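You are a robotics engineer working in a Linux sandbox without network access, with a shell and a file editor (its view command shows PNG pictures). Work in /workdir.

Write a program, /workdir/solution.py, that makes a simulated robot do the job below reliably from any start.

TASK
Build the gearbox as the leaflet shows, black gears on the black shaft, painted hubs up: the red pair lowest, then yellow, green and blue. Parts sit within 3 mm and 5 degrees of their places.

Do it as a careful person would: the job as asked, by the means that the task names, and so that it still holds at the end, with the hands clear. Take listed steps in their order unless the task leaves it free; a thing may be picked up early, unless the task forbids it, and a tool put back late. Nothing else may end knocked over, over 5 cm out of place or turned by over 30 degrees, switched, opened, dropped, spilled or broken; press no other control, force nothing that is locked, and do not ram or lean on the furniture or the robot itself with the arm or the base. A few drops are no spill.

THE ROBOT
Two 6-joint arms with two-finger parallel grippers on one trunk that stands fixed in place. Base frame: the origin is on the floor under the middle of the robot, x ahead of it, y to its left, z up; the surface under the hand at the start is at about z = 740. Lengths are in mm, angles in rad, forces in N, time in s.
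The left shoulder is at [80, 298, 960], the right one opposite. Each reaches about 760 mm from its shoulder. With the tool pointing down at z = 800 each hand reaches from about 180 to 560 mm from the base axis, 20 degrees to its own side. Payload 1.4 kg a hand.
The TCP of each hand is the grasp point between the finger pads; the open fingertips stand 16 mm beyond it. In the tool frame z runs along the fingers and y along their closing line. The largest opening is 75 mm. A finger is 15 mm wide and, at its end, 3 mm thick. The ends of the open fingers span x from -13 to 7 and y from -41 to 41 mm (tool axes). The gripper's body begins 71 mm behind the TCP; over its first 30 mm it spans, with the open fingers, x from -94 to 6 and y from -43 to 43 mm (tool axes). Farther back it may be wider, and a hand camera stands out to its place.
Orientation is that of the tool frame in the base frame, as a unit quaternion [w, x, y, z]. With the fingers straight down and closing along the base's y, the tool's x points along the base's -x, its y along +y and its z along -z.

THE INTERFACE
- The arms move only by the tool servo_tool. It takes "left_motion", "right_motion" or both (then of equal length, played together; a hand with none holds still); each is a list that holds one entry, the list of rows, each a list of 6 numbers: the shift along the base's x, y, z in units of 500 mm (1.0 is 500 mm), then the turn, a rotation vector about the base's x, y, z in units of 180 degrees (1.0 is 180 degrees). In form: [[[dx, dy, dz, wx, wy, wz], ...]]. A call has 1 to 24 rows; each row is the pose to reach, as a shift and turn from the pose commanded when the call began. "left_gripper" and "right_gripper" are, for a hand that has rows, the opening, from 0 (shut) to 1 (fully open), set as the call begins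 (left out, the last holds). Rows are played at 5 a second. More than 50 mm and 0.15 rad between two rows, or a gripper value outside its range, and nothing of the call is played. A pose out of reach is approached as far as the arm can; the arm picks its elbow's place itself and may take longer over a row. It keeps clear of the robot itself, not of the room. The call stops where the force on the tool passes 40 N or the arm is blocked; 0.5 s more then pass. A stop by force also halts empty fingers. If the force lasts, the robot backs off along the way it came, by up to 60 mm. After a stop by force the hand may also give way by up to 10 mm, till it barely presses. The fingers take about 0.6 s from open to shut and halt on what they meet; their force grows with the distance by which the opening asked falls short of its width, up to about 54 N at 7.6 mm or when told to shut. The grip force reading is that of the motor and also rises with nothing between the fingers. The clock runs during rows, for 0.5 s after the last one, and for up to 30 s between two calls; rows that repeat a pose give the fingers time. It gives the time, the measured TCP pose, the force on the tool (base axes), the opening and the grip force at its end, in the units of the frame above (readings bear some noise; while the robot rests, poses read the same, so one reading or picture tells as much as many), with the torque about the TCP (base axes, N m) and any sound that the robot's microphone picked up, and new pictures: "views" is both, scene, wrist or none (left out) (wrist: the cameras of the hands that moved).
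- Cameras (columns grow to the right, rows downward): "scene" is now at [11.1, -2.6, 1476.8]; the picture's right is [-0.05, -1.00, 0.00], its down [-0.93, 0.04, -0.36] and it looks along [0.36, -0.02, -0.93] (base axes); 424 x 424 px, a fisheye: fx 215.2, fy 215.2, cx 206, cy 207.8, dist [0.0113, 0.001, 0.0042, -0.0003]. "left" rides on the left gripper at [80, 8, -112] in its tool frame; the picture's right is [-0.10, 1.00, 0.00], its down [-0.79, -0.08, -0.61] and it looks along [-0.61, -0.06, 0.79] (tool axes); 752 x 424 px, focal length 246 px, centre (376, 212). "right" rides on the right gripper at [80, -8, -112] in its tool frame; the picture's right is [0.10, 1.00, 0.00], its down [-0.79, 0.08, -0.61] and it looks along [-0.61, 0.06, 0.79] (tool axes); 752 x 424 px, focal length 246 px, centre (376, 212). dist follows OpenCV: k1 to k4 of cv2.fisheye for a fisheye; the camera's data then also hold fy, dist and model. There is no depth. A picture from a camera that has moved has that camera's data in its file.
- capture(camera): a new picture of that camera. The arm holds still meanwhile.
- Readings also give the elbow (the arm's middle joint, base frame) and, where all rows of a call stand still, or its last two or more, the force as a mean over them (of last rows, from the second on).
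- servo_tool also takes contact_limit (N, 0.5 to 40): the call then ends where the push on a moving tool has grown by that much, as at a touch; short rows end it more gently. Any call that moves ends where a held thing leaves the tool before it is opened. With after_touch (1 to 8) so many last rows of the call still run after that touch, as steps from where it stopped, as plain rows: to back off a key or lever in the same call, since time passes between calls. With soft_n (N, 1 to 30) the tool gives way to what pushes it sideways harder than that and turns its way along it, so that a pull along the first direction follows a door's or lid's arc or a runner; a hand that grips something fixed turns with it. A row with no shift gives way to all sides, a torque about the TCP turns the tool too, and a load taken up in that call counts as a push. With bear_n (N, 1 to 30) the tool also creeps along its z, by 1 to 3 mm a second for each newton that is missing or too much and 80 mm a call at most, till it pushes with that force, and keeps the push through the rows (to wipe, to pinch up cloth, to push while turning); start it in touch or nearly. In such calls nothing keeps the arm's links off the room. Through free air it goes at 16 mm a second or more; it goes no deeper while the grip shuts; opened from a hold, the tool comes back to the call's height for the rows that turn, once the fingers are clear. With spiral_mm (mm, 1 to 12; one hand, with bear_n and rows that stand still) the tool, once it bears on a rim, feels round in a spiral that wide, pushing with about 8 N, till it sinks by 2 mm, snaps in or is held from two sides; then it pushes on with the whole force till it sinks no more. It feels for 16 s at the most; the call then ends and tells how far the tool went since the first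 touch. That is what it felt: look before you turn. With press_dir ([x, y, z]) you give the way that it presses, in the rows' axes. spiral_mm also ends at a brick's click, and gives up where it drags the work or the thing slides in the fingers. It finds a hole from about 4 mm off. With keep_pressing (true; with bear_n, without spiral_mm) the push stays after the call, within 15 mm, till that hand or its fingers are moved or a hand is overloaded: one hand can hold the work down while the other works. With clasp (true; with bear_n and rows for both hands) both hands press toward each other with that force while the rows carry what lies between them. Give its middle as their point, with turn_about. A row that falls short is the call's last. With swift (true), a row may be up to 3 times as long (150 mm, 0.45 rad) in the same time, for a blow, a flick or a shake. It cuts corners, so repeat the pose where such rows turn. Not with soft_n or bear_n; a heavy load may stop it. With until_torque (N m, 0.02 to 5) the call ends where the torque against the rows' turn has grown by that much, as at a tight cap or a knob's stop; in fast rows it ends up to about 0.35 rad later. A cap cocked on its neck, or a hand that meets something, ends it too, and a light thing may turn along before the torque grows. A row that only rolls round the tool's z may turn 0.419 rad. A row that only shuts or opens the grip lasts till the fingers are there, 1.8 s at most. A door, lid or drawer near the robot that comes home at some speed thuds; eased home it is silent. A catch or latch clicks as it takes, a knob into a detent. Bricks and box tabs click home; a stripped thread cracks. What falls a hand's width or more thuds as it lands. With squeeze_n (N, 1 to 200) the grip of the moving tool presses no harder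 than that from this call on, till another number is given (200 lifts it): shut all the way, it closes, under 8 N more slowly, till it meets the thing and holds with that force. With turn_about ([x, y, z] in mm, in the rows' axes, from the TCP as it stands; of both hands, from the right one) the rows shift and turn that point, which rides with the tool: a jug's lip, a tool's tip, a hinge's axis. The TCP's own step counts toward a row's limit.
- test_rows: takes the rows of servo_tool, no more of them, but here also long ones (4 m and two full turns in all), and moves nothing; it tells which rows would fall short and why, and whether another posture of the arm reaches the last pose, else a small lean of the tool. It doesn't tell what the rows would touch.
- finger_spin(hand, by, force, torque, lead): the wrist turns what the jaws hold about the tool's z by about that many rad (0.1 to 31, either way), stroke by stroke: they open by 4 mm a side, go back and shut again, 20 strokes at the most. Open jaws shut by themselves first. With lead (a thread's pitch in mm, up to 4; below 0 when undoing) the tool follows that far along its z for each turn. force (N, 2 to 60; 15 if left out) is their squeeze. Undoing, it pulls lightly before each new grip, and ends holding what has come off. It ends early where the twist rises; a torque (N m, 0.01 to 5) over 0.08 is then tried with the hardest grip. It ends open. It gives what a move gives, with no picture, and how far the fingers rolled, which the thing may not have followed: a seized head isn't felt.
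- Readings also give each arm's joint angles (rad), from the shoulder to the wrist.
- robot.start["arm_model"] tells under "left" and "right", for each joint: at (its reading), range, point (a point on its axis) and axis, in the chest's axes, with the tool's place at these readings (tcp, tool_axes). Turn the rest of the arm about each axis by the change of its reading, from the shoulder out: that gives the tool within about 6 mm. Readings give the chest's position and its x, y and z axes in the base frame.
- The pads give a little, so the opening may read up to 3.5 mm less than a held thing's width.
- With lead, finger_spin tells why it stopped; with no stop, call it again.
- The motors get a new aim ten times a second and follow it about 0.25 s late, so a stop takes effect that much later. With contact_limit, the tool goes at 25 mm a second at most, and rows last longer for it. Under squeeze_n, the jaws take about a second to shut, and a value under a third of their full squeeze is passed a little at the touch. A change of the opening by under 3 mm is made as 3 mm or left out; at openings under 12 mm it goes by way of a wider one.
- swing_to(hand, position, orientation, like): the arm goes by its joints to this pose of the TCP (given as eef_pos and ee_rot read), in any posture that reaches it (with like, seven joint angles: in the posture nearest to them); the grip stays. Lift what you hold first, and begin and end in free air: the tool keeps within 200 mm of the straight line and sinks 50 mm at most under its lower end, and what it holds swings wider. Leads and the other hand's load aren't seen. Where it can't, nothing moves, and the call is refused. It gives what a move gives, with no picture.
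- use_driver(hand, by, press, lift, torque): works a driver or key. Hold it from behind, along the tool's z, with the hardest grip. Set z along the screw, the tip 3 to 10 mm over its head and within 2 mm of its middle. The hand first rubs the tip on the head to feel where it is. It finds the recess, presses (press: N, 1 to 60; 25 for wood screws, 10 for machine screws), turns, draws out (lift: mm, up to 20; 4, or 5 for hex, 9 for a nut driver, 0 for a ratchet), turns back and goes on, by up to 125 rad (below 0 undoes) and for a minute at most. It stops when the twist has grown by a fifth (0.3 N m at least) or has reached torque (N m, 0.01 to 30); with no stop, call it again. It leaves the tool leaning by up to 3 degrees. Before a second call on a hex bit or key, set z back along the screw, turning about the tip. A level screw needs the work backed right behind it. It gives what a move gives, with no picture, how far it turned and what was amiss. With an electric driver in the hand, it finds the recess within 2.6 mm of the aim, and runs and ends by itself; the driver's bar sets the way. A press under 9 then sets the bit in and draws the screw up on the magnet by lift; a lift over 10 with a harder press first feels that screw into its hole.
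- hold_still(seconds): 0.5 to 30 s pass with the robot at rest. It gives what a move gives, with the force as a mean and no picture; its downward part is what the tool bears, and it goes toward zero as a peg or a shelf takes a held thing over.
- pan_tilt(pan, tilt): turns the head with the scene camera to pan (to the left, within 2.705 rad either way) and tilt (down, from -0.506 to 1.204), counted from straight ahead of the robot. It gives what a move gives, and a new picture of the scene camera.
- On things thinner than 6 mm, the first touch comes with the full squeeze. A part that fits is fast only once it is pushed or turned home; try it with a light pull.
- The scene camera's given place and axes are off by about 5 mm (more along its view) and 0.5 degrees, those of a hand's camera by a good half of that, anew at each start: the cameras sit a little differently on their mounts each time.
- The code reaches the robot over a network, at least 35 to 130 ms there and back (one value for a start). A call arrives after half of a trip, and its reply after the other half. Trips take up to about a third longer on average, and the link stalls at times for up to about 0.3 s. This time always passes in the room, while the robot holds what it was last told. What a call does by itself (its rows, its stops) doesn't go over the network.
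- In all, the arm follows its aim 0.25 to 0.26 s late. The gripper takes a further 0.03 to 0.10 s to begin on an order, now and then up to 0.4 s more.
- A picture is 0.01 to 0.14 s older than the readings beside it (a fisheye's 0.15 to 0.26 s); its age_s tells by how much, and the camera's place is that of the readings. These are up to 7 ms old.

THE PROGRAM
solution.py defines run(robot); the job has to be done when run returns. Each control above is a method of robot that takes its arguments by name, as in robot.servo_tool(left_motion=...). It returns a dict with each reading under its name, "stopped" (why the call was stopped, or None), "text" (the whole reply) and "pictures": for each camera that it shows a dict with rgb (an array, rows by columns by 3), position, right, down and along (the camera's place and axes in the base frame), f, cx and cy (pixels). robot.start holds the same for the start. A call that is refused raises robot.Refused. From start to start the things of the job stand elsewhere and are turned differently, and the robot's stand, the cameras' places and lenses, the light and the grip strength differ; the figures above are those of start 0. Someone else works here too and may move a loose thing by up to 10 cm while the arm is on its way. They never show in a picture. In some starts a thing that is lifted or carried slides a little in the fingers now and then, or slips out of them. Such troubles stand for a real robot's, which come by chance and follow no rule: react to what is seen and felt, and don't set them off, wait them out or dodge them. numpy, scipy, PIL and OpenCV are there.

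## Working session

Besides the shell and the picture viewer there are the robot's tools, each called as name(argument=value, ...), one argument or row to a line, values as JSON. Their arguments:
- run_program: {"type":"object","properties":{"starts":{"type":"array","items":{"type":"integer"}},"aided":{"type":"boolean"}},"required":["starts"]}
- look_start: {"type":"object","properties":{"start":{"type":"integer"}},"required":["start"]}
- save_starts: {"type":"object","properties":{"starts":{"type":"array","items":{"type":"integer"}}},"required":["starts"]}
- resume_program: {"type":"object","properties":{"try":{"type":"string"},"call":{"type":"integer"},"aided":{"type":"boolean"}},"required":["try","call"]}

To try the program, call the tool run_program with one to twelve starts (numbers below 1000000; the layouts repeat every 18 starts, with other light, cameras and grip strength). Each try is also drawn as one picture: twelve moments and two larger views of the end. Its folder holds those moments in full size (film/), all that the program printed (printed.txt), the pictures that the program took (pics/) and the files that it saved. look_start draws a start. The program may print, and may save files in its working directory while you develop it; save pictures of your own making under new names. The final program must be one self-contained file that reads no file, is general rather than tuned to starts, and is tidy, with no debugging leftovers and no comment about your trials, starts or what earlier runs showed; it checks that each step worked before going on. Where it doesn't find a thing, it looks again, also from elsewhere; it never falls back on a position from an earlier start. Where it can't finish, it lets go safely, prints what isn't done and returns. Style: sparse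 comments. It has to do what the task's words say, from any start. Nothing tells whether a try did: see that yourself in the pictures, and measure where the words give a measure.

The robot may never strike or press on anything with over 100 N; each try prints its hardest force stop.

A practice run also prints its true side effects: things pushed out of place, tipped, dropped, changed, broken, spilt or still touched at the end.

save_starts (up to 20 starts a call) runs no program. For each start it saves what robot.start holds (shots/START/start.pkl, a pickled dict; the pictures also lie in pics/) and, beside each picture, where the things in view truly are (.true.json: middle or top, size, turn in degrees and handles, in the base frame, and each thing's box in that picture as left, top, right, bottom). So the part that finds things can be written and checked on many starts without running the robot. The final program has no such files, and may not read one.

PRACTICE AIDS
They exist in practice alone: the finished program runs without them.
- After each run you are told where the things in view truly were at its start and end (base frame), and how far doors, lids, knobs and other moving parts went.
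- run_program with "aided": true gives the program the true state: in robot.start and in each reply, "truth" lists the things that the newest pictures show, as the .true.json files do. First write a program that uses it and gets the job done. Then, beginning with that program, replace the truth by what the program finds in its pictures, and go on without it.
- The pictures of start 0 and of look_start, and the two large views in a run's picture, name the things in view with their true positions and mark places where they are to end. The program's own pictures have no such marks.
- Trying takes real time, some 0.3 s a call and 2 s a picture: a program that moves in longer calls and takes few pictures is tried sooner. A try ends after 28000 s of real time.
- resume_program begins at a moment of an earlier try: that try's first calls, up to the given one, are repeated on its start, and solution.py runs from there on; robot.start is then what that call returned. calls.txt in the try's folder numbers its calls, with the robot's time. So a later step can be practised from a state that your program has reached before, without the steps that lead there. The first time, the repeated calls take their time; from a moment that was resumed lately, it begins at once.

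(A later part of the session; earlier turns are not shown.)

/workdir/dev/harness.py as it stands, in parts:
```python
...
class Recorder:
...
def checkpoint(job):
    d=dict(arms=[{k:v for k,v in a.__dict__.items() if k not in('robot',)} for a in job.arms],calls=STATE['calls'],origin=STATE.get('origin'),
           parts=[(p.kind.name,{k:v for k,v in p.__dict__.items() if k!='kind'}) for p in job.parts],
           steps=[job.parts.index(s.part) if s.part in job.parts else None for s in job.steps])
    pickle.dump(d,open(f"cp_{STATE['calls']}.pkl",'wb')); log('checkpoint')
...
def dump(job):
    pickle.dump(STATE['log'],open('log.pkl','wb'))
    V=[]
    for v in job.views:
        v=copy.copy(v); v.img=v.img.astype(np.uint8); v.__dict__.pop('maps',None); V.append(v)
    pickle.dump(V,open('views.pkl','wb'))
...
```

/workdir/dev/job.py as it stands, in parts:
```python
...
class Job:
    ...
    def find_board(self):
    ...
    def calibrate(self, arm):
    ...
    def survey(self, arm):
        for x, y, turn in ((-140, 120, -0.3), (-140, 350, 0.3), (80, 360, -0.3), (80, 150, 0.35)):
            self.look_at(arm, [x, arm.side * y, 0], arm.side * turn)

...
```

View /workdir/tmp/a.png

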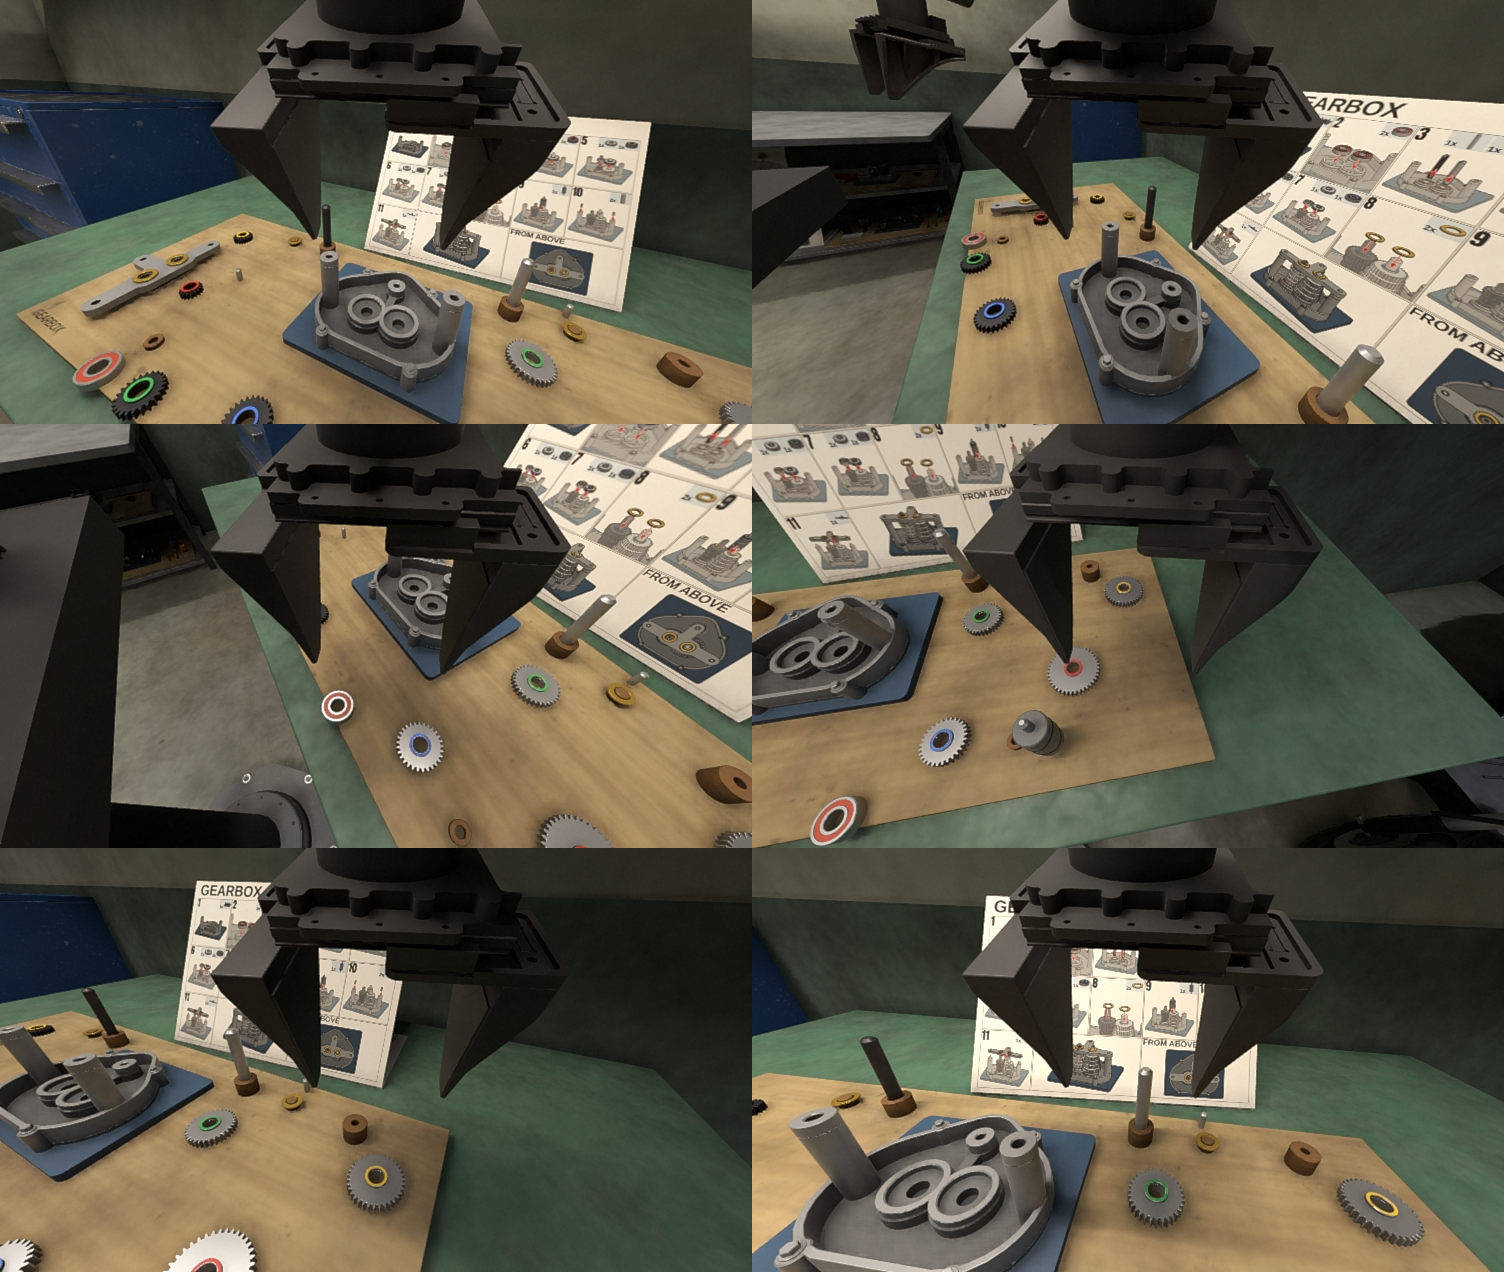

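```bash
cd /workdir && cat > solution.py <<'EOF'
import sys,traceback
sys.path.insert(0,'/workdir/dev')
from harness import *
from job import *
def run(robot):
    job=Job(Recorder(robot))
    try:
        job.find_board()
        for arm in job.arms[::-1]: job.calibrate(arm); job.survey(arm)
        checkpoint(job)
    except Exception: traceback.print_exc(file=sys.stdout)
    dump(job); print(' '*2000)
EOF
```

```text
(no output)
```

run_program(
  starts=[19,20,21,22,23,24,27,29,30,31,33,34],
  aided=true,
)

```text
start 19: the program ran to its end; ended at 51 s after 17 calls; force stops 0; side effects: none; picture: runs/016_start19/film.png
truly, at the start (base frame, mm): ball bearing middle [384.0, -34.0, 759.0], turned -76.0 degrees; main shaft middle [624.0, 60.0, 804.0], turned -90.0 degrees; thrust washer middle [624.0, 135.0, 763.0], turned -90.0 degrees; dowel pin middle [484.0, 145.0, 765.0], turned -2.0 degrees; ball bearing middle [375.0, -168.0, 759.0], turned 155.0 degrees; output shaft middle [624.0, -240.0, 801.0], turned -90.0 degrees; thrust washer middle [624.0, -315.0, 763.0], turned -90.0 degrees; dowel pin middle [325.0, -338.0, 751.0], turned -61.0 degrees; smallest black gear middle [431.0, 342.0, 752.0], turned 178.0 degrees; largest silver gear middle [506.0, -414.0, 760.0], turned 102.0 degrees; small black gear middle [448.0, 50.0, 760.0], turned 76.0 degrees; large silver gear middle [345.0, -395.0, 760.0], turned 36.0 degrees; large black gear middle [586.0, 281.0, 760.0], turned -38.0 degrees; small silver gear middle [681.0, -432.0, 756.0], turned -70.0 degrees; largest black gear middle [354.0, 47.0, 760.0], turned -36.0 degrees; smallest silver gear middle [327.0, -243.0, 755.0], turned 15.0 degrees
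truly, at the end (base frame, mm): ball bearing middle [384.0, -34.0, 759.0], turned -76.0 degrees; main shaft middle [624.0, 60.0, 804.0], turned -90.0 degrees; thrust washer middle [624.0, 135.0, 763.0], turned -90.0 degrees; ball bearing middle [375.0, -168.0, 759.0], turned 155.0 degrees; output shaft middle [624.0, -240.0, 801.0], turned -90.0 degrees; thrust washer middle [624.0, -315.0, 763.0], turned -90.0 degrees; dowel pin middle [325.0, -338.0, 751.0], turned -61.0 degrees; largest silver gear middle [506.0, -414.0, 760.0], turned 102.0 degrees; small black gear middle [448.0, 50.0, 760.0], turned 76.0 degrees; large silver gear middle [345.0, -395.0, 760.0], turned 36.0 degrees; large black gear middle [586.0, 281.0, 760.0], turned -38.0 degrees; small silver gear middle [681.0, -432.0, 756.0], turned -70.0 degrees; largest black gear middle [354.0, 47.0, 760.0], turned -36.0 degrees; smallest silver gear middle [327.0, -243.0, 755.0], turned 15.0 degrees; shift drum middle [585.0, -503.0, 799.0], turned 4.0 degrees; end plate middle [459.0, 261.0, 770.0], turned 0.0 degrees
.03 -0.73] [-0.13 -0.02 -0.06]
[13] mount 0.88 [  82.74    8.98 -110.01]
[13] view 6 left share 0.90 [-11.09  -2.77  -2.63] [-0.43 -2.15  1.06]
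[13] view 7 left share 0.87 [ 0.02 -1.08  0.22] [ 0.42  0.24 -0.01]
[14] view 8 left share 0.95 [0.04 0.08 0.28] [-0.09 -0.02  0.3 ]
[15] view 9 left share 0.95 [-0.07  0.26 -1.19] [-0.41 -0.18 -0.05]
[16] view 10 left share 0.88 [-1.07  0.32 -0.46] [-0.06  0.04 -0.11]
[17] view 11 left share 0.87 [-0.7  -0.07 -0.09] [ 0.02 -0.01  0.02]
[17] checkpoint

start 20: the program ran to its end; ended at 50 s after 17 calls; force stops 0; side effects: none; picture: runs/016_start20/film.png
truly, at the start (base frame, mm): ball bearing middle [411.0, 108.0, 759.0], turned 87.0 degrees; main shaft middle [624.0, 160.0, 804.0], turned -90.0 degrees; thrust washer middle [624.0, 235.0, 763.0], turned -90.0 degrees; dowel pin middle [422.0, 68.0, 765.0], turned 73.0 degrees; ball bearing middle [372.0, -113.0, 759.0], turned -179.0 degrees; output shaft middle [624.0, -140.0, 801.0], turned -90.0 degrees; dowel pin middle [577.0, -262.0, 765.0], turned 51.0 degrees; smallest black gear middle [350.0, 216.0, 760.0], turned 173.0 degrees; largest silver gear middle [357.0, -312.0, 760.0], turned 165.0 degrees; small black gear middle [424.0, 175.0, 760.0], turned -111.0 degrees; large silver gear middle [658.0, -303.0, 760.0], turned 166.0 degrees; large black gear middle [638.0, 344.0, 760.0], turned 171.0 degrees; small silver gear middle [537.0, -378.0, 760.0], turned -99.0 degrees; largest black gear middle [450.0, 443.0, 755.0], turned -118.0 degrees; smallest silver gear middle [390.0, -34.0, 760.0], turned -20.0 degrees; shift drum middle [494.0, -318.0, 799.0], turned -166.0 degrees
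truly, at the end (base frame, mm): ball bearing middle [411.0, 108.0, 759.0], turned 87.0 degrees; main shaft middle [624.0, 160.0, 804.0], turned -90.0 degrees; thrust washer middle [624.0, 235.0, 763.0], turned -90.0 degrees; ball bearing middle [372.0, -113.0, 759.0], turned -179.0 degrees; output shaft middle [624.0, -140.0, 801.0], turned -90.0 degrees; thrust washer middle [624.0, -215.0, 763.0], turned -90.0 degrees; dowel pin middle [577.0, -262.0, 765.0], turned 51.0 degrees; largest silver gear middle [357.0, -312.0, 760.0], turned 165.0 degrees; small black gear middle [424.0, 175.0, 760.0], turned -111.0 degrees; large silver gear middle [658.0, -303.0, 760.0], turned 166.0 degrees; large black gear middle [638.0, 344.0, 760.0], turned 171.0 degrees; small silver gear middle [537.0, -378.0, 760.0], turned -99.0 degrees; smallest silver gear middle [390.0, -34.0, 760.0], turned -20.0 degrees; shift drum middle [494.0, -318.0, 799.0], turned -166.0 degrees; end plate middle [459.0, 361.0, 770.0], turned 0.0 degrees; gearbox case middle [533.0, 10.0, 799.0], turned -90.0 degrees
.8   0.6  -0.08] [-0.02  0.04  0.16]
[13] mount 0.93 [  79.51    9.43 -111.63]
[13] view 6 left share 0.92 [-4.28 -2.98 -1.54] [-0.23 -1.2   0.54]
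[13] view 7 left share 0.85 [0.33 0.22 0.32] [0.21 0.07 0.05]
[14] view 8 left share 0.93 [ 1.57 -0.37 -1.56] [-0.12 -0.47  0.36]
[15] view 9 left share 0.93 [-2.05  0.99 -1.37] [-0.35 -0.01 -0.1 ]
[16] view 10 left share 0.87 [ 0.06  0.87 -1.02] [-0.06 -0.02  0.15]
[17] view 11 left share 0.83 [ 0.41 -0.08 -0.23] [ 0.03 -0.04  0.02]
[17] checkpoint

start 21: the program ran to its end; ended at 51 s after 17 calls; force stops 0; side effects: none; picture: runs/016_start21/film.png
truly, at the start (base frame, mm): ball bearing middle [515.0, 299.0, 759.0], turned -179.0 degrees; main shaft middle [624.0, 210.0, 804.0], turned -90.0 degrees; thrust washer middle [624.0, 285.0, 763.0], turned -90.0 degrees; dowel pin middle [529.0, 250.0, 765.0], turned -44.0 degrees; ball bearing middle [505.0, -291.0, 759.0], turned 168.0 degrees; output shaft middle [624.0, -90.0, 801.0], turned -90.0 degrees; thrust washer middle [624.0, -165.0, 763.0], turned -90.0 degrees; smallest black gear middle [306.0, 303.0, 746.0], turned 93.0 degrees; largest silver gear middle [391.0, -40.0, 760.0], turned 51.0 degrees; small black gear middle [582.0, 229.0, 760.0], turned 73.0 degrees; large silver gear middle [517.0, -144.0, 760.0], turned 173.0 degrees; large black gear middle [347.0, 125.0, 760.0], turned -72.0 degrees; small silver gear middle [326.0, -148.0, 755.0], turned 171.0 degrees; largest black gear middle [406.0, 140.0, 760.0], turned 91.0 degrees; smallest silver gear middle [628.0, -229.0, 760.0], turned 2.0 degrees; shift drum middle [391.0, -228.0, 799.0], turned -23.0 degrees
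truly, at the end (base frame, mm): ball bearing middle [515.0, 299.0, 759.0], turned -179.0 degrees; main shaft middle [624.0, 210.0, 804.0], turned -90.0 degrees; thrust washer middle [624.0, 285.0, 763.0], turned -90.0 degrees; dowel pin middle [529.0, 250.0, 765.0], turned -44.0 degrees; ball bearing middle [505.0, -291.0, 759.0], turned 168.0 degrees; output shaft middle [624.0, -90.0, 801.0], turned -90.0 degrees; thrust washer middle [624.0, -165.0, 763.0], turned -90.0 degrees; dowel pin middle [673.0, -222.0, 751.0], turned 6.0 degrees; smallest black gear middle [306.0, 303.0, 746.0], turned 93.0 degrees; largest silver gear middle [391.0, -40.0, 760.0], turned 51.0 degrees; small black gear middle [582.0, 229.0, 760.0], turned 73.0 degrees; large silver gear middle [517.0, -144.0, 760.0], turned 173.0 degrees; large black gear middle [347.0, 125.0, 760.0], turned -72.0 degrees; small silver gear middle [326.0, -148.0, 755.0], turned 171.0 degrees; largest black gear middle [406.0, 140.0, 760.0], turned 91.0 degrees; smallest silver gear middle [628.0, -229.0, 760.0], turned 2.0 degrees
.18 -0.62] [-0.06  0.04  0.05]
[13] mount 0.90 [  75.91    7.73 -109.  ]
[13] view 6 left share 0.92 [ 4.12  0.41 -2.17] [-0.48 -2.9  -3.5 ]
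[13] view 7 left share 0.89 [-0.26  1.2  -0.69] [-0.07 -0.47  0.1 ]
[14] view 8 left share 0.94 [ 0.19 -1.74 -1.38] [-0.72 -0.34  0.29]
[15] view 9 left share 0.93 [-1.24  1.46 -0.47] [-0.68 -0.11  0.13]
[16] view 10 left share 0.88 [ 0.7   1.02 -0.49] [-0.03 -0.25  0.12]
[17] view 11 left share 0.85 [-0.   -0.33 -0.76] [-0.05  0.02 -0.09]
[17] checkpoint

start 22: the program ran to its end; ended at 49 s after 17 calls; force stops 0; side effects: none; picture: runs/016_start22/film.png
truly, at the start (base frame, mm): ball bearing middle [520.0, 231.0, 759.0], turned -176.0 degrees; main shaft middle [674.0, 160.0, 804.0], turned -90.0 degrees; dowel pin middle [407.0, 211.0, 765.0], turned -169.0 degrees; ball bearing middle [382.0, -4.0, 755.0], turned -179.0 degrees; output shaft middle [674.0, -140.0, 801.0], turned -90.0 degrees; dowel pin middle [454.0, 19.0, 765.0], turned 35.0 degrees; smallest black gear middle [437.0, 278.0, 760.0], turned 83.0 degrees; largest silver gear middle [524.0, -339.0, 760.0], turned -43.0 degrees; small black gear middle [709.0, 372.0, 760.0], turned 76.0 degrees; large silver gear middle [384.0, -242.0, 759.0], turned -26.0 degrees; large black gear middle [544.0, 167.0, 760.0], turned 47.0 degrees; small silver gear middle [624.0, -296.0, 760.0], turned 59.0 degrees; largest black gear middle [410.0, 96.0, 760.0], turned -117.0 degrees; smallest silver gear middle [734.0, -351.0, 754.0], turned 105.0 degrees; shift drum middle [460.0, -188.0, 799.0], turned 44.0 degrees; end plate middle [509.0, 361.0, 770.0], turned 0.0 degrees
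truly, at the end (base frame, mm): ball bearing middle [520.0, 231.0, 759.0], turned -176.0 degrees; main shaft middle [674.0, 160.0, 804.0], turned -90.0 degrees; thrust washer middle [674.0, 235.0, 763.0], turned -90.0 degrees; ball bearing middle [382.0, -4.0, 755.0], turned -179.0 degrees; output shaft middle [674.0, -140.0, 801.0], turned -90.0 degrees; thrust washer middle [674.0, -215.0, 763.0], turned -90.0 degrees; largest silver gear middle [524.0, -339.0, 760.0], turned -43.0 degrees; small black gear middle [709.0, 372.0, 760.0], turned 76.0 degrees; large silver gear middle [384.0, -242.0, 759.0], turned -26.0 degrees; large black gear middle [544.0, 167.0, 760.0], turned 47.0 degrees; small silver gear middle [624.0, -296.0, 760.0], turned 59.0 degrees; largest black gear middle [410.0, 96.0, 760.0], turned -117.0 degrees; smallest silver gear middle [734.0, -351.0, 754.0], turned 105.0 degrees; shift drum middle [460.0, -188.0, 799.0], turned 44.0 degrees; end plate middle [509.0, 361.0, 770.0], turned 0.0 degrees; gearbox case middle [583.0, 10.0, 799.0], turned -90.0 degrees
.59  0.42  0.65] [-0.02 -0.01  0.05]
[13] mount 0.96 [  83.65    9.1  -114.05]
[13] view 6 left share 0.93 [ 5.79  8.19 -0.44] [-0.79 -1.17  0.33]
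[13] view 7 left share 0.87 [0.12 0.47 0.28] [0.21 0.04 0.22]
[14] view 8 left share 0.92 [ 1.45  0.13 -0.56] [-0.06 -0.36  0.36]
[15] view 9 left share 0.94 [-0.29  1.14 -1.12] [-0.67  0.07  0.12]
[16] view 10 left share 0.83 [ 0.47  0.51 -0.84] [-0.12 -0.16  0.05]
[17] view 11 left share 0.86 [ 0.16 -0.22 -0.46] [ 0.04  0.11 -0.07]
[17] checkpoint

start 23: the program ran to its end; ended at 49 s after 17 calls; force stops 0; side effects: none; picture: runs/016_start23/film.png
truly, at the start (base frame, mm): ball bearing middle [463.0, 134.0, 759.0], turned 35.0 degrees; main shaft middle [624.0, 110.0, 804.0], turned -90.0 degrees; dowel pin middle [390.0, 232.0, 765.0], turned -126.0 degrees; ball bearing middle [516.0, -388.0, 759.0], turned 55.0 degrees; output shaft middle [624.0, -190.0, 801.0], turned -90.0 degrees; dowel pin middle [641.0, -55.0, 765.0], turned 174.0 degrees; largest silver gear middle [342.0, -196.0, 760.0], turned 18.0 degrees; small black gear middle [331.0, 22.0, 755.0], turned -35.0 degrees; large silver gear middle [370.0, -357.0, 760.0], turned -147.0 degrees; large black gear middle [534.0, 128.0, 760.0], turned -102.0 degrees; small silver gear middle [644.0, -422.0, 760.0], turned -93.0 degrees; largest black gear middle [343.0, 100.0, 760.0], turned -42.0 degrees; smallest silver gear middle [334.0, -73.0, 758.0], turned 153.0 degrees; shift drum middle [526.0, -262.0, 799.0], turned -74.0 degrees; end plate middle [459.0, 311.0, 770.0], turned 0.0 degrees; gearbox board middle [504.0, -40.0, 758.0], turned -90.0 degrees
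truly, at the end (base frame, mm): ball bearing middle [463.0, 134.0, 759.0], turned 35.0 degrees; main shaft middle [624.0, 110.0, 804.0], turned -90.0 degrees; thrust washer middle [624.0, 185.0, 763.0], turned -90.0 degrees; ball bearing middle [516.0, -388.0, 759.0], turned 55.0 degrees; output shaft middle [624.0, -190.0, 801.0], turned -90.0 degrees; thrust washer middle [624.0, -265.0, 763.0], turned -90.0 degrees; dowel pin middle [641.0, -55.0, 765.0], turned 174.0 degrees; smallest black gear middle [584.0, 140.0, 760.0], turned -179.0 degrees; largest silver gear middle [342.0, -196.0, 760.0], turned 18.0 degrees; small black gear middle [331.0, 22.0, 755.0], turned -35.0 degrees; large silver gear middle [370.0, -357.0, 760.0], turned -147.0 degrees; large black gear middle [534.0, 128.0, 760.0], turned -102.0 degrees; small silver gear middle [644.0, -422.0, 760.0], turned -93.0 degrees; largest black gear middle [343.0, 100.0, 760.0], turned -42.0 degrees; smallest silver gear middle [334.0, -73.0, 758.0], turned 153.0 degrees; shift drum middle [526.0, -262.0, 799.0], turned -74.0 degrees
.11  0.83 -0.28] [0.03 0.02 0.12]
[13] mount 0.86 [  78.92    8.25 -109.51]
[13] view 6 left share 0.92 [ 8.49  0.34 -0.32] [ 1.65 -1.37 -1.56]
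[13] view 7 left share 0.86 [ 0.37 -0.01  0.09] [0.15 0.16 0.09]
[14] view 8 left share 0.76 [ 0.86 -0.36 -0.99] [-0.2  -0.21  0.35]
[15] view 9 left share 0.83 [-1.73 -0.85 -1.05] [-0.6  -0.03  0.03]
[16] view 10 left share 0.81 [-0.3   0.42 -0.87] [-0.12 -0.01  0.04]
[17] view 11 left share 0.84 [-0.65  0.02 -0.41] [ 0.09  0.02 -0.14]
[17] checkpoint

start 24: the program ran to its end; ended at 50 s after 17 calls; force stops 0; side effects: none; picture: runs/016_start24/film.png
truly, at the start (base frame, mm): ball bearing middle [540.0, 303.0, 759.0], turned -39.0 degrees; main shaft middle [624.0, 210.0, 804.0], turned -90.0 degrees; thrust washer middle [624.0, 285.0, 763.0], turned -90.0 degrees; dowel pin middle [420.0, 187.0, 765.0], turned -110.0 degrees; ball bearing middle [482.0, -284.0, 759.0], turned 64.0 degrees; output shaft middle [624.0, -90.0, 801.0], turned -90.0 degrees; thrust washer middle [624.0, -165.0, 763.0], turned -90.0 degrees; smallest black gear middle [589.0, 458.0, 760.0], turned -124.0 degrees; largest silver gear middle [412.0, -110.0, 760.0], turned -25.0 degrees; small black gear middle [343.0, 185.0, 760.0], turned -110.0 degrees; large silver gear middle [384.0, 19.0, 760.0], turned 68.0 degrees; large black gear middle [553.0, 216.0, 760.0], turned -5.0 degrees; small silver gear middle [594.0, -330.0, 760.0], turned -69.0 degrees; largest black gear middle [332.0, 261.0, 757.0], turned -115.0 degrees; smallest silver gear middle [330.0, -218.0, 756.0], turned -151.0 degrees; shift drum middle [489.0, -107.0, 799.0], turned -171.0 degrees
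truly, at the end (base frame, mm): ball bearing middle [540.0, 303.0, 759.0], turned -39.0 degrees; main shaft middle [624.0, 210.0, 804.0], turned -90.0 degrees; thrust washer middle [624.0, 285.0, 763.0], turned -90.0 degrees; ball bearing middle [482.0, -284.0, 759.0], turned 64.0 degrees; output shaft middle [624.0, -90.0, 801.0], turned -90.0 degrees; thrust washer middle [624.0, -165.0, 763.0], turned -90.0 degrees; smallest black gear middle [589.0, 458.0, 760.0], turned -124.0 degrees; largest silver gear middle [412.0, -110.0, 760.0], turned -25.0 degrees; small black gear middle [343.0, 185.0, 760.0], turned -110.0 degrees; large silver gear middle [384.0, 19.0, 760.0], turned 68.0 degrees; large black gear middle [553.0, 216.0, 760.0], turned -5.0 degrees; small silver gear middle [594.0, -330.0, 760.0], turned -69.0 degrees; largest black gear middle [332.0, 261.0, 757.0], turned -115.0 degrees; smallest silver gear middle [330.0, -218.0, 756.0], turned -151.0 degrees; shift drum middle [489.0, -107.0, 799.0], turned -171.0 degrees; end plate middle [459.0, 411.0, 770.0], turned 0.0 degrees
  0.33 -0.39] [0.05 0.11 0.02]
[13] mount 0.96 [  80.8     8.51 -115.75]
[13] view 6 left share 0.92 [ 7.94 -5.36 -2.09] [ 1.6  -2.71 -0.91]
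[13] view 7 left share 0.89 [ 0.98 -0.44  0.41] [ 0.48  0.36 -0.02]
[14] view 8 left share 0.94 [ 0.44 -1.17 -1.92] [-0.5  -0.47  0.08]
[15] view 9 left share 0.93 [ 3.05 -0.3  -0.6 ] [-0.7  -0.02 -0.02]
[16] view 10 left share 0.85 [ 0.33  0.73 -0.68] [-0.19 -0.16  0.12]
[17] view 11 left share 0.81 [-0.33 -0.33 -0.22] [-0.01 -0.06  0.04]
[17] checkpoint

start 27: the program ran to its end; ended at 50 s after 17 calls; force stops 0; side effects: none; picture: runs/016_start27/film.png
truly, at the start (base frame, mm): ball bearing middle [415.0, 136.0, 759.0], turned 14.0 degrees; main shaft middle [624.0, 110.0, 804.0], turned -90.0 degrees; dowel pin middle [475.0, 139.0, 765.0], turned -99.0 degrees; ball bearing middle [395.0, -376.0, 759.0], turned -1.0 degrees; output shaft middle [624.0, -190.0, 801.0], turned -90.0 degrees; dowel pin middle [400.0, -72.0, 765.0], turned -159.0 degrees; smallest black gear middle [302.0, 192.0, 746.0], turned 88.0 degrees; largest silver gear middle [580.0, -434.0, 760.0], turned -148.0 degrees; small black gear middle [347.0, 28.0, 760.0], turned -15.0 degrees; large silver gear middle [402.0, -208.0, 760.0], turned 168.0 degrees; large black gear middle [601.0, 293.0, 760.0], turned -18.0 degrees; small silver gear middle [564.0, -230.0, 760.0], turned -138.0 degrees; largest black gear middle [572.0, 217.0, 760.0], turned 20.0 degrees; smallest silver gear middle [659.0, -77.0, 760.0], turned -7.0 degrees; shift drum middle [490.0, -381.0, 799.0], turned 66.0 degrees; end plate middle [459.0, 311.0, 770.0], turned 0.0 degrees
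truly, at the end (base frame, mm): ball bearing middle [415.0, 136.0, 759.0], turned 14.0 degrees; main shaft middle [624.0, 110.0, 804.0], turned -90.0 degrees; thrust washer middle [624.0, 185.0, 763.0], turned -90.0 degrees; ball bearing middle [395.0, -376.0, 759.0], turned -1.0 degrees; output shaft middle [624.0, -190.0, 801.0], turned -90.0 degrees; thrust washer middle [624.0, -265.0, 763.0], turned -90.0 degrees; dowel pin middle [400.0, -72.0, 765.0], turned -159.0 degrees; largest silver gear middle [580.0, -434.0, 760.0], turned -148.0 degrees; small black gear middle [347.0, 28.0, 760.0], turned -15.0 degrees; large silver gear middle [402.0, -208.0, 760.0], turned 168.0 degrees; large black gear middle [601.0, 293.0, 760.0], turned -18.0 degrees; small silver gear middle [564.0, -230.0, 760.0], turned -138.0 degrees; largest black gear middle [572.0, 217.0, 760.0], turned 20.0 degrees; smallest silver gear middle [659.0, -77.0, 760.0], turned -7.0 degrees; shift drum middle [490.0, -381.0, 799.0], turned 66.0 degrees; end plate middle [459.0, 311.0, 770.0], turned 0.0 degrees
.11  0.96 -0.07] [0.08 0.13 0.18]
[13] mount 0.89 [  77.27    6.26 -113.19]
[13] view 6 left share 0.93 [ 1.62  0.91 -0.24] [ 1.46  0.52 -0.36]
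[13] view 7 left share 0.88 [ 0.35 -0.    0.31] [0.07 0.55 0.16]
[14] view 8 left share 0.97 [ 1.32 -0.52 -1.09] [-0.17 -0.25  0.33]
[15] view 9 left share 0.94 [-0.05 -0.51 -0.98] [-0.75  0.15  0.1 ]
[16] view 10 left share 0.87 [-0.25  0.58 -0.71] [-0.09 -0.03  0.11]
[17] view 11 left share 0.83 [-0.72 -0.43 -0.17] [ 0.11  0.02 -0.12]
[17] checkpoint

start 29: the program ran to its end; ended at 49 s after 17 calls; force stops 0; side effects: none; picture: runs/016_start29/film.png
truly, at the start (base frame, mm): ball bearing middle [551.0, 193.0, 759.0], turned -103.0 degrees; main shaft middle [624.0, 110.0, 804.0], turned -90.0 degrees; dowel pin middle [558.0, 148.0, 765.0], turned 84.0 degrees; ball bearing middle [334.0, -241.0, 756.0], turned 60.0 degrees; output shaft middle [624.0, -190.0, 801.0], turned -90.0 degrees; thrust washer middle [624.0, -265.0, 763.0], turned -90.0 degrees; dowel pin middle [582.0, -435.0, 765.0], turned 156.0 degrees; smallest black gear middle [371.0, 173.0, 760.0], turned -164.0 degrees; largest silver gear middle [331.0, -326.0, 758.0], turned -127.0 degrees; small black gear middle [470.0, 241.0, 760.0], turned -94.0 degrees; large silver gear middle [331.0, -146.0, 757.0], turned -27.0 degrees; large black gear middle [605.0, 361.0, 760.0], turned 100.0 degrees; small silver gear middle [637.0, -429.0, 760.0], turned -172.0 degrees; largest black gear middle [459.0, 183.0, 760.0], turned -120.0 degrees; smallest silver gear middle [473.0, -384.0, 760.0], turned 83.0 degrees; shift drum middle [541.0, -392.0, 799.0], turned 25.0 degrees
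truly, at the end (base frame, mm): ball bearing middle [551.0, 193.0, 759.0], turned -103.0 degrees; main shaft middle [624.0, 110.0, 804.0], turned -90.0 degrees; thrust washer middle [624.0, 185.0, 763.0], turned -90.0 degrees; dowel pin middle [558.0, 148.0, 765.0], turned 84.0 degrees; ball bearing middle [334.0, -241.0, 756.0], turned 60.0 degrees; output shaft middle [624.0, -190.0, 801.0], turned -90.0 degrees; thrust washer middle [624.0, -265.0, 763.0], turned -90.0 degrees; dowel pin middle [582.0, -435.0, 765.0], turned 156.0 degrees; largest silver gear middle [331.0, -326.0, 758.0], turned -127.0 degrees; small black gear middle [470.0, 241.0, 760.0], turned -94.0 degrees; large silver gear middle [331.0, -146.0, 757.0], turned -27.0 degrees; large black gear middle [605.0, 361.0, 760.0], turned 100.0 degrees; small silver gear middle [637.0, -429.0, 760.0], turned -172.0 degrees; largest black gear middle [459.0, 183.0, 760.0], turned -120.0 degrees; smallest silver gear middle [473.0, -384.0, 760.0], turned 83.0 degrees; shift drum middle [541.0, -392.0, 799.0], turned 25.0 degrees
.29  1.47 -0.78] [0.02 0.1  0.21]
[13] mount 0.92 [  80.39    5.37 -112.34]
[13] view 6 left share 0.90 [ 7.43 -3.59 -0.31] [ 0.9   0.8  -1.67]
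[13] view 7 left share 0.86 [0.69 0.66 0.08] [-0.13  0.14  0.18]
[14] view 8 left share 0.92 [ 0.85 -0.8  -1.4 ] [-0.24 -0.08  0.42]
[15] view 9 left share 0.95 [ 0.14 -1.   -1.15] [-0.5  -0.05 -0.04]
[16] view 10 left share 0.89 [-0.59  1.18 -1.07] [-0.13  0.03  0.21]
[17] view 11 left share 0.83 [-0.36 -0.1  -0.34] [ 0.08  0.02 -0.17]
[17] checkpoint

start 30: the program ran to its end; ended at 49 s after 17 calls; force stops 0; side effects: none; picture: runs/016_start30/film.png
truly, at the start (base frame, mm): ball bearing middle [358.0, 46.0, 759.0], turned 48.0 degrees; main shaft middle [624.0, 60.0, 804.0], turned -90.0 degrees; thrust washer middle [624.0, 135.0, 763.0], turned -90.0 degrees; dowel pin middle [433.0, 170.0, 765.0], turned -71.0 degrees; ball bearing middle [519.0, -343.0, 759.0], turned -150.0 degrees; output shaft middle [624.0, -240.0, 801.0], turned -90.0 degrees; thrust washer middle [624.0, -315.0, 763.0], turned -90.0 degrees; dowel pin middle [643.0, -360.0, 765.0], turned -86.0 degrees; smallest black gear middle [639.0, 269.0, 760.0], turned 118.0 degrees; largest silver gear middle [328.0, -270.0, 757.0], turned 65.0 degrees; small black gear middle [424.0, 130.0, 760.0], turned 58.0 degrees; large silver gear middle [454.0, -439.0, 760.0], turned 23.0 degrees; large black gear middle [403.0, -21.0, 760.0], turned -125.0 degrees; small silver gear middle [334.0, -372.0, 758.0], turned -79.0 degrees; largest black gear middle [543.0, 94.0, 760.0], turned -124.0 degrees; smallest silver gear middle [350.0, -89.0, 760.0], turned -112.0 degrees
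truly, at the end (base frame, mm): ball bearing middle [358.0, 46.0, 759.0], turned 48.0 degrees; main shaft middle [624.0, 60.0, 804.0], turned -90.0 degrees; thrust washer middle [624.0, 135.0, 763.0], turned -90.0 degrees; ball bearing middle [519.0, -343.0, 759.0], turned -150.0 degrees; output shaft middle [624.0, -240.0, 801.0], turned -90.0 degrees; thrust washer middle [624.0, -315.0, 763.0], turned -90.0 degrees; dowel pin middle [643.0, -360.0, 765.0], turned -86.0 degrees; smallest black gear middle [639.0, 269.0, 760.0], turned 118.0 degrees; largest silver gear middle [328.0, -270.0, 757.0], turned 65.0 degrees; small black gear middle [424.0, 130.0, 760.0], turned 58.0 degrees; large silver gear middle [454.0, -439.0, 760.0], turned 23.0 degrees; large black gear middle [403.0, -21.0, 760.0], turned -125.0 degrees; small silver gear middle [334.0, -372.0, 758.0], turned -79.0 degrees; largest black gear middle [543.0, 94.0, 760.0], turned -124.0 degrees; smallest silver gear middle [350.0, -89.0, 760.0], turned -112.0 degrees; shift drum middle [539.0, -451.0, 799.0], turned 8.0 degrees
 -0.29 -0.48] [ 0.06 -0.12  0.  ]
[13] mount 0.73 [  82.39   10.93 -116.19]
[13] view 6 left share 0.91 [ 0.1   3.   -2.76] [-2.61 -0.63 -0.65]
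[13] view 7 left share 0.84 [0.18 2.84 1.59] [-0.08 -0.79  0.03]
[14] view 8 left share 0.81 [ 0.75 -0.58 -0.77] [-0.16 -0.02  0.35]
[15] view 9 left share 0.88 [ 0.81  2.38 -1.09] [-0.25 -0.27  0.08]
[16] view 10 left share 0.84 [-0.59  0.02 -0.45] [-0.15  0.11 -0.12]
[17] view 11 left share 0.87 [-1.19 -0.35 -0.23] [-0.05  0.03 -0.11]
[17] checkpoint

start 31: the program ran to its end; ended at 49 s after 17 calls; force stops 0; side effects: none; picture: runs/016_start31/film.png
truly, at the start (base frame, mm): ball bearing middle [521.0, 94.0, 759.0], turned -28.0 degrees; main shaft middle [624.0, 60.0, 804.0], turned -90.0 degrees; dowel pin middle [377.0, 21.0, 765.0], turned -159.0 degrees; ball bearing middle [462.0, -241.0, 759.0], turned 30.0 degrees; output shaft middle [624.0, -240.0, 801.0], turned -90.0 degrees; thrust washer middle [624.0, -315.0, 763.0], turned -90.0 degrees; dowel pin middle [480.0, -450.0, 765.0], turned 8.0 degrees; smallest black gear middle [572.0, 103.0, 760.0], turned 10.0 degrees; largest silver gear middle [538.0, -432.0, 760.0], turned 164.0 degrees; small black gear middle [640.0, 216.0, 760.0], turned -88.0 degrees; large silver gear middle [404.0, -80.0, 760.0], turned 147.0 degrees; large black gear middle [458.0, 57.0, 760.0], turned 12.0 degrees; small silver gear middle [531.0, -230.0, 760.0], turned -176.0 degrees; largest black gear middle [332.0, 165.0, 757.0], turned -66.0 degrees; smallest silver gear middle [444.0, -323.0, 760.0], turned 114.0 degrees; shift drum middle [354.0, -337.0, 799.0], turned -76.0 degrees
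truly, at the end (base frame, mm): ball bearing middle [521.0, 94.0, 759.0], turned -28.0 degrees; main shaft middle [624.0, 60.0, 804.0], turned -90.0 degrees; thrust washer middle [624.0, 135.0, 763.0], turned -90.0 degrees; ball bearing middle [462.0, -241.0, 759.0], turned 30.0 degrees; output shaft middle [624.0, -240.0, 801.0], turned -90.0 degrees; thrust washer middle [624.0, -315.0, 763.0], turned -90.0 degrees; dowel pin middle [480.0, -450.0, 765.0], turned 8.0 degrees; smallest black gear middle [572.0, 103.0, 760.0], turned 10.0 degrees; largest silver gear middle [538.0, -432.0, 760.0], turned 164.0 degrees; small black gear middle [640.0, 216.0, 760.0], turned -88.0 degrees; large silver gear middle [404.0, -80.0, 760.0], turned 147.0 degrees; large black gear middle [458.0, 57.0, 760.0], turned 12.0 degrees; small silver gear middle [531.0, -230.0, 760.0], turned -176.0 degrees; largest black gear middle [332.0, 165.0, 757.0], turned -66.0 degrees; smallest silver gear middle [444.0, -323.0, 760.0], turned 114.0 degrees; shift drum middle [354.0, -337.0, 799.0], turned -76.0 degrees
 -0.28] [ 0.07 -0.19  0.18]
[13] mount 0.74 [  82.39    9.11 -110.61]
[13] view 6 left share 0.94 [-15.6   -8.93  -4.06] [-2.9  -0.3   0.97]
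[13] view 7 left share 0.85 [-0.98  0.79  1.44] [-0.07 -0.37 -0.06]
[14] view 8 left share 0.86 [ 0.55 -0.33  0.27] [-0.21 -0.08  0.4 ]
[15] view 9 left share 0.91 [-0.12  1.57 -0.65] [-0.66 -0.25  0.05]
[16] view 10 left share 0.88 [-0.32  0.71 -0.04] [-0.18 -0.11 -0.1 ]
[17] view 11 left share 0.88 [-1.48  0.65 -0.2 ] [-0.01  0.1   0.  ]
[17] checkpoint

start 33: the program ran to its end; ended at 49 s after 17 calls; force stops 0; side effects: none; picture: runs/016_start33/film.png
truly, at the start (base frame, mm): ball bearing middle [560.0, 248.0, 759.0], turned -56.0 degrees; main shaft middle [624.0, 160.0, 804.0], turned -90.0 degrees; thrust washer middle [624.0, 235.0, 763.0], turned -90.0 degrees; dowel pin middle [434.0, 100.0, 765.0], turned 78.0 degrees; ball bearing middle [362.0, -13.0, 759.0], turned 121.0 degrees; output shaft middle [624.0, -140.0, 801.0], turned -90.0 degrees; thrust washer middle [624.0, -215.0, 763.0], turned -90.0 degrees; dowel pin middle [392.0, 31.0, 765.0], turned 103.0 degrees; smallest black gear middle [356.0, 280.0, 760.0], turned 133.0 degrees; largest silver gear middle [425.0, -325.0, 760.0], turned 137.0 degrees; small black gear middle [331.0, 183.0, 755.0], turned 93.0 degrees; large silver gear middle [549.0, -155.0, 760.0], turned -90.0 degrees; large black gear middle [374.0, 101.0, 760.0], turned 51.0 degrees; small silver gear middle [458.0, -199.0, 760.0], turned -164.0 degrees; largest black gear middle [433.0, 198.0, 760.0], turned 1.0 degrees; smallest silver gear middle [346.0, -256.0, 760.0], turned -169.0 degrees
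truly, at the end (base frame, mm): ball bearing middle [560.0, 248.0, 759.0], turned -56.0 degrees; main shaft middle [624.0, 160.0, 804.0], turned -90.0 degrees; thrust washer middle [624.0, 235.0, 763.0], turned -90.0 degrees; ball bearing middle [362.0, -13.0, 759.0], turned 121.0 degrees; output shaft middle [624.0, -140.0, 801.0], turned -90.0 degrees; thrust washer middle [624.0, -215.0, 763.0], turned -90.0 degrees; largest silver gear middle [425.0, -325.0, 760.0], turned 137.0 degrees; small black gear middle [331.0, 183.0, 755.0], turned 93.0 degrees; large silver gear middle [549.0, -155.0, 760.0], turned -90.0 degrees; large black gear middle [374.0, 101.0, 760.0], turned 51.0 degrees; small silver gear middle [458.0, -199.0, 760.0], turned -164.0 degrees; largest black gear middle [433.0, 198.0, 760.0], turned 1.0 degrees; smallest silver gear middle [346.0, -256.0, 760.0], turned -169.0 degrees; shift drum middle [527.0, -310.0, 799.0], turned 165.0 degrees; end plate middle [459.0, 361.0, 770.0], turned 0.0 degrees; gearbox case middle [533.0, 10.0, 799.0], turned -90.0 degrees
 -0.04  0.58] [ 0.01 -0.08  0.08]
[13] mount 0.94 [  79.69    3.87 -107.47]
[13] view 6 left share 0.92 [ 9.55 13.58  1.  ] [ 3.37  0.37 -3.08]
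[13] view 7 left share 0.90 [ 0.46 -0.02 -0.02] [0.02 0.31 0.05]
[14] view 8 left share 0.87 [ 1.53 -1.2  -1.78] [-0.34 -0.31  0.33]
[15] view 9 left share 0.94 [-2.34 -2.12 -1.86] [-0.54  0.16 -0.05]
[16] view 10 left share 0.89 [ 0.09  0.69 -1.19] [-0.07 -0.13  0.16]
[17] view 11 left share 0.83 [-0.28 -0.06 -0.49] [ 0.07 -0.01 -0.11]
[17] checkpoint

start 34: the program ran to its end; ended at 50 s after 17 calls; force stops 0; side effects: none; picture: runs/016_start34/film.png
truly, at the start (base frame, mm): ball bearing middle [465.0, 181.0, 759.0], turned -166.0 degrees; main shaft middle [624.0, 110.0, 804.0], turned -90.0 degrees; dowel pin middle [581.0, 280.0, 765.0], turned 22.0 degrees; ball bearing middle [363.0, -138.0, 759.0], turned -150.0 degrees; output shaft middle [624.0, -190.0, 801.0], turned -90.0 degrees; dowel pin middle [543.0, -394.0, 765.0], turned 111.0 degrees; smallest black gear middle [653.0, 295.0, 760.0], turned -46.0 degrees; largest silver gear middle [528.0, -247.0, 760.0], turned 64.0 degrees; small black gear middle [538.0, 197.0, 760.0], turned -141.0 degrees; large silver gear middle [391.0, -51.0, 760.0], turned -24.0 degrees; large black gear middle [386.0, 129.0, 760.0], turned -28.0 degrees; small silver gear middle [565.0, -344.0, 760.0], turned 5.0 degrees; largest black gear middle [548.0, 135.0, 760.0], turned 41.0 degrees; smallest silver gear middle [420.0, -215.0, 760.0], turned -11.0 degrees; shift drum middle [675.0, -344.0, 785.0], turned 73.0 degrees; end plate middle [459.0, 311.0, 770.0], turned 0.0 degrees
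truly, at the end (base frame, mm): ball bearing middle [465.0, 181.0, 759.0], turned -166.0 degrees; main shaft middle [624.0, 110.0, 804.0], turned -90.0 degrees; thrust washer middle [624.0, 185.0, 763.0], turned -90.0 degrees; dowel pin middle [581.0, 280.0, 765.0], turned 22.0 degrees; ball bearing middle [363.0, -138.0, 759.0], turned -150.0 degrees; output shaft middle [624.0, -190.0, 801.0], turned -90.0 degrees; thrust washer middle [624.0, -265.0, 763.0], turned -90.0 degrees; smallest black gear middle [653.0, 295.0, 760.0], turned -46.0 degrees; largest silver gear middle [528.0, -247.0, 760.0], turned 64.0 degrees; small black gear middle [538.0, 197.0, 760.0], turned -141.0 degrees; large silver gear middle [391.0, -51.0, 760.0], turned -24.0 degrees; large black gear middle [386.0, 129.0, 760.0], turned -28.0 degrees; small silver gear middle [565.0, -344.0, 760.0], turned 5.0 degrees; largest black gear middle [548.0, 135.0, 760.0], turned 41.0 degrees; smallest silver gear middle [420.0, -215.0, 760.0], turned -11.0 degrees; shift drum middle [675.0, -344.0, 785.0], turned 73.0 degrees
 -0.08 -0.24] [-0.13  0.15  0.1 ]
[13] mount 0.90 [  81.6     9.12 -112.03]
[13] view 6 left share 0.95 [20.34  8.88  0.29] [ 1.88  2.87 -0.73]
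[13] view 7 left share 0.90 [0.92 0.78 0.54] [-0.33  0.61  0.16]
[14] view 8 left share 0.92 [ 2.08  0.15 -1.9 ] [ 0.01 -0.4   0.39]
[15] view 9 left share 0.94 [-1.98 -1.49 -0.47] [-0.72 -0.15  0.08]
[16] view 10 left share 0.89 [-0.17  0.37 -1.19] [-0.16  0.03  0.16]
[17] view 11 left share 0.84 [-0.1  -0.35 -0.29] [ 0.11  0.03 -0.17]
[17] checkpoint
```

```bash
cd /workdir; for d in runs/016_*; do echo $d $(grep -o "share [0-9.]*\|mount [0-9.]*\|Error.*\|Failed.*" $d/printed.txt | sed 's/share //' | tr '\n' ' '); done
```

```text
runs/016_start19 mount 0.95 0.91 0.84 0.95 0.85 0.79 0.82 mount 0.88 0.90 0.87 0.95 0.95 0.88 0.87
runs/016_start20 mount 0.96 0.93 0.88 0.94 0.89 0.84 0.79 mount 0.93 0.92 0.85 0.93 0.93 0.87 0.83
runs/016_start21 mount 0.91 0.94 0.91 0.88 0.95 0.90 0.83 mount 0.90 0.92 0.89 0.94 0.93 0.88 0.85
runs/016_start22 mount 0.90 0.92 0.88 0.95 0.91 0.83 0.84 mount 0.96 0.93 0.87 0.92 0.94 0.83 0.86
runs/016_start23 mount 0.96 0.94 0.88 0.79 0.49 0.75 0.83 mount 0.86 0.92 0.86 0.76 0.83 0.81 0.84
runs/016_start24 mount 0.93 0.93 0.88 0.93 0.91 0.82 0.83 mount 0.96 0.92 0.89 0.94 0.93 0.85 0.81
runs/016_start27 mount 0.93 0.95 0.87 0.85 0.49 0.76 0.81 mount 0.89 0.93 0.88 0.97 0.94 0.87 0.83
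runs/016_start29 mount 0.93 0.95 0.88 0.87 0.47 0.78 0.81 mount 0.92 0.90 0.86 0.92 0.95 0.89 0.83
runs/016_start30 mount 0.93 0.91 0.93 0.87 0.91 0.83 0.81 mount 0.73 0.91 0.84 0.81 0.88 0.84 0.87
runs/016_start31 mount 0.97 0.95 0.91 0.95 0.92 0.82 0.82 mount 0.74 0.94 0.85 0.86 0.91 0.88 0.88
runs/016_start33 mount 0.90 0.94 0.86 0.92 0.95 0.86 0.82 mount 0.94 0.92 0.90 0.87 0.94 0.89 0.83
runs/016_start34 mount 0.94 0.93 0.89 0.90 0.94 0.87 0.84 mount 0.90 0.95 0.90 0.92 0.94 0.89 0.84
```

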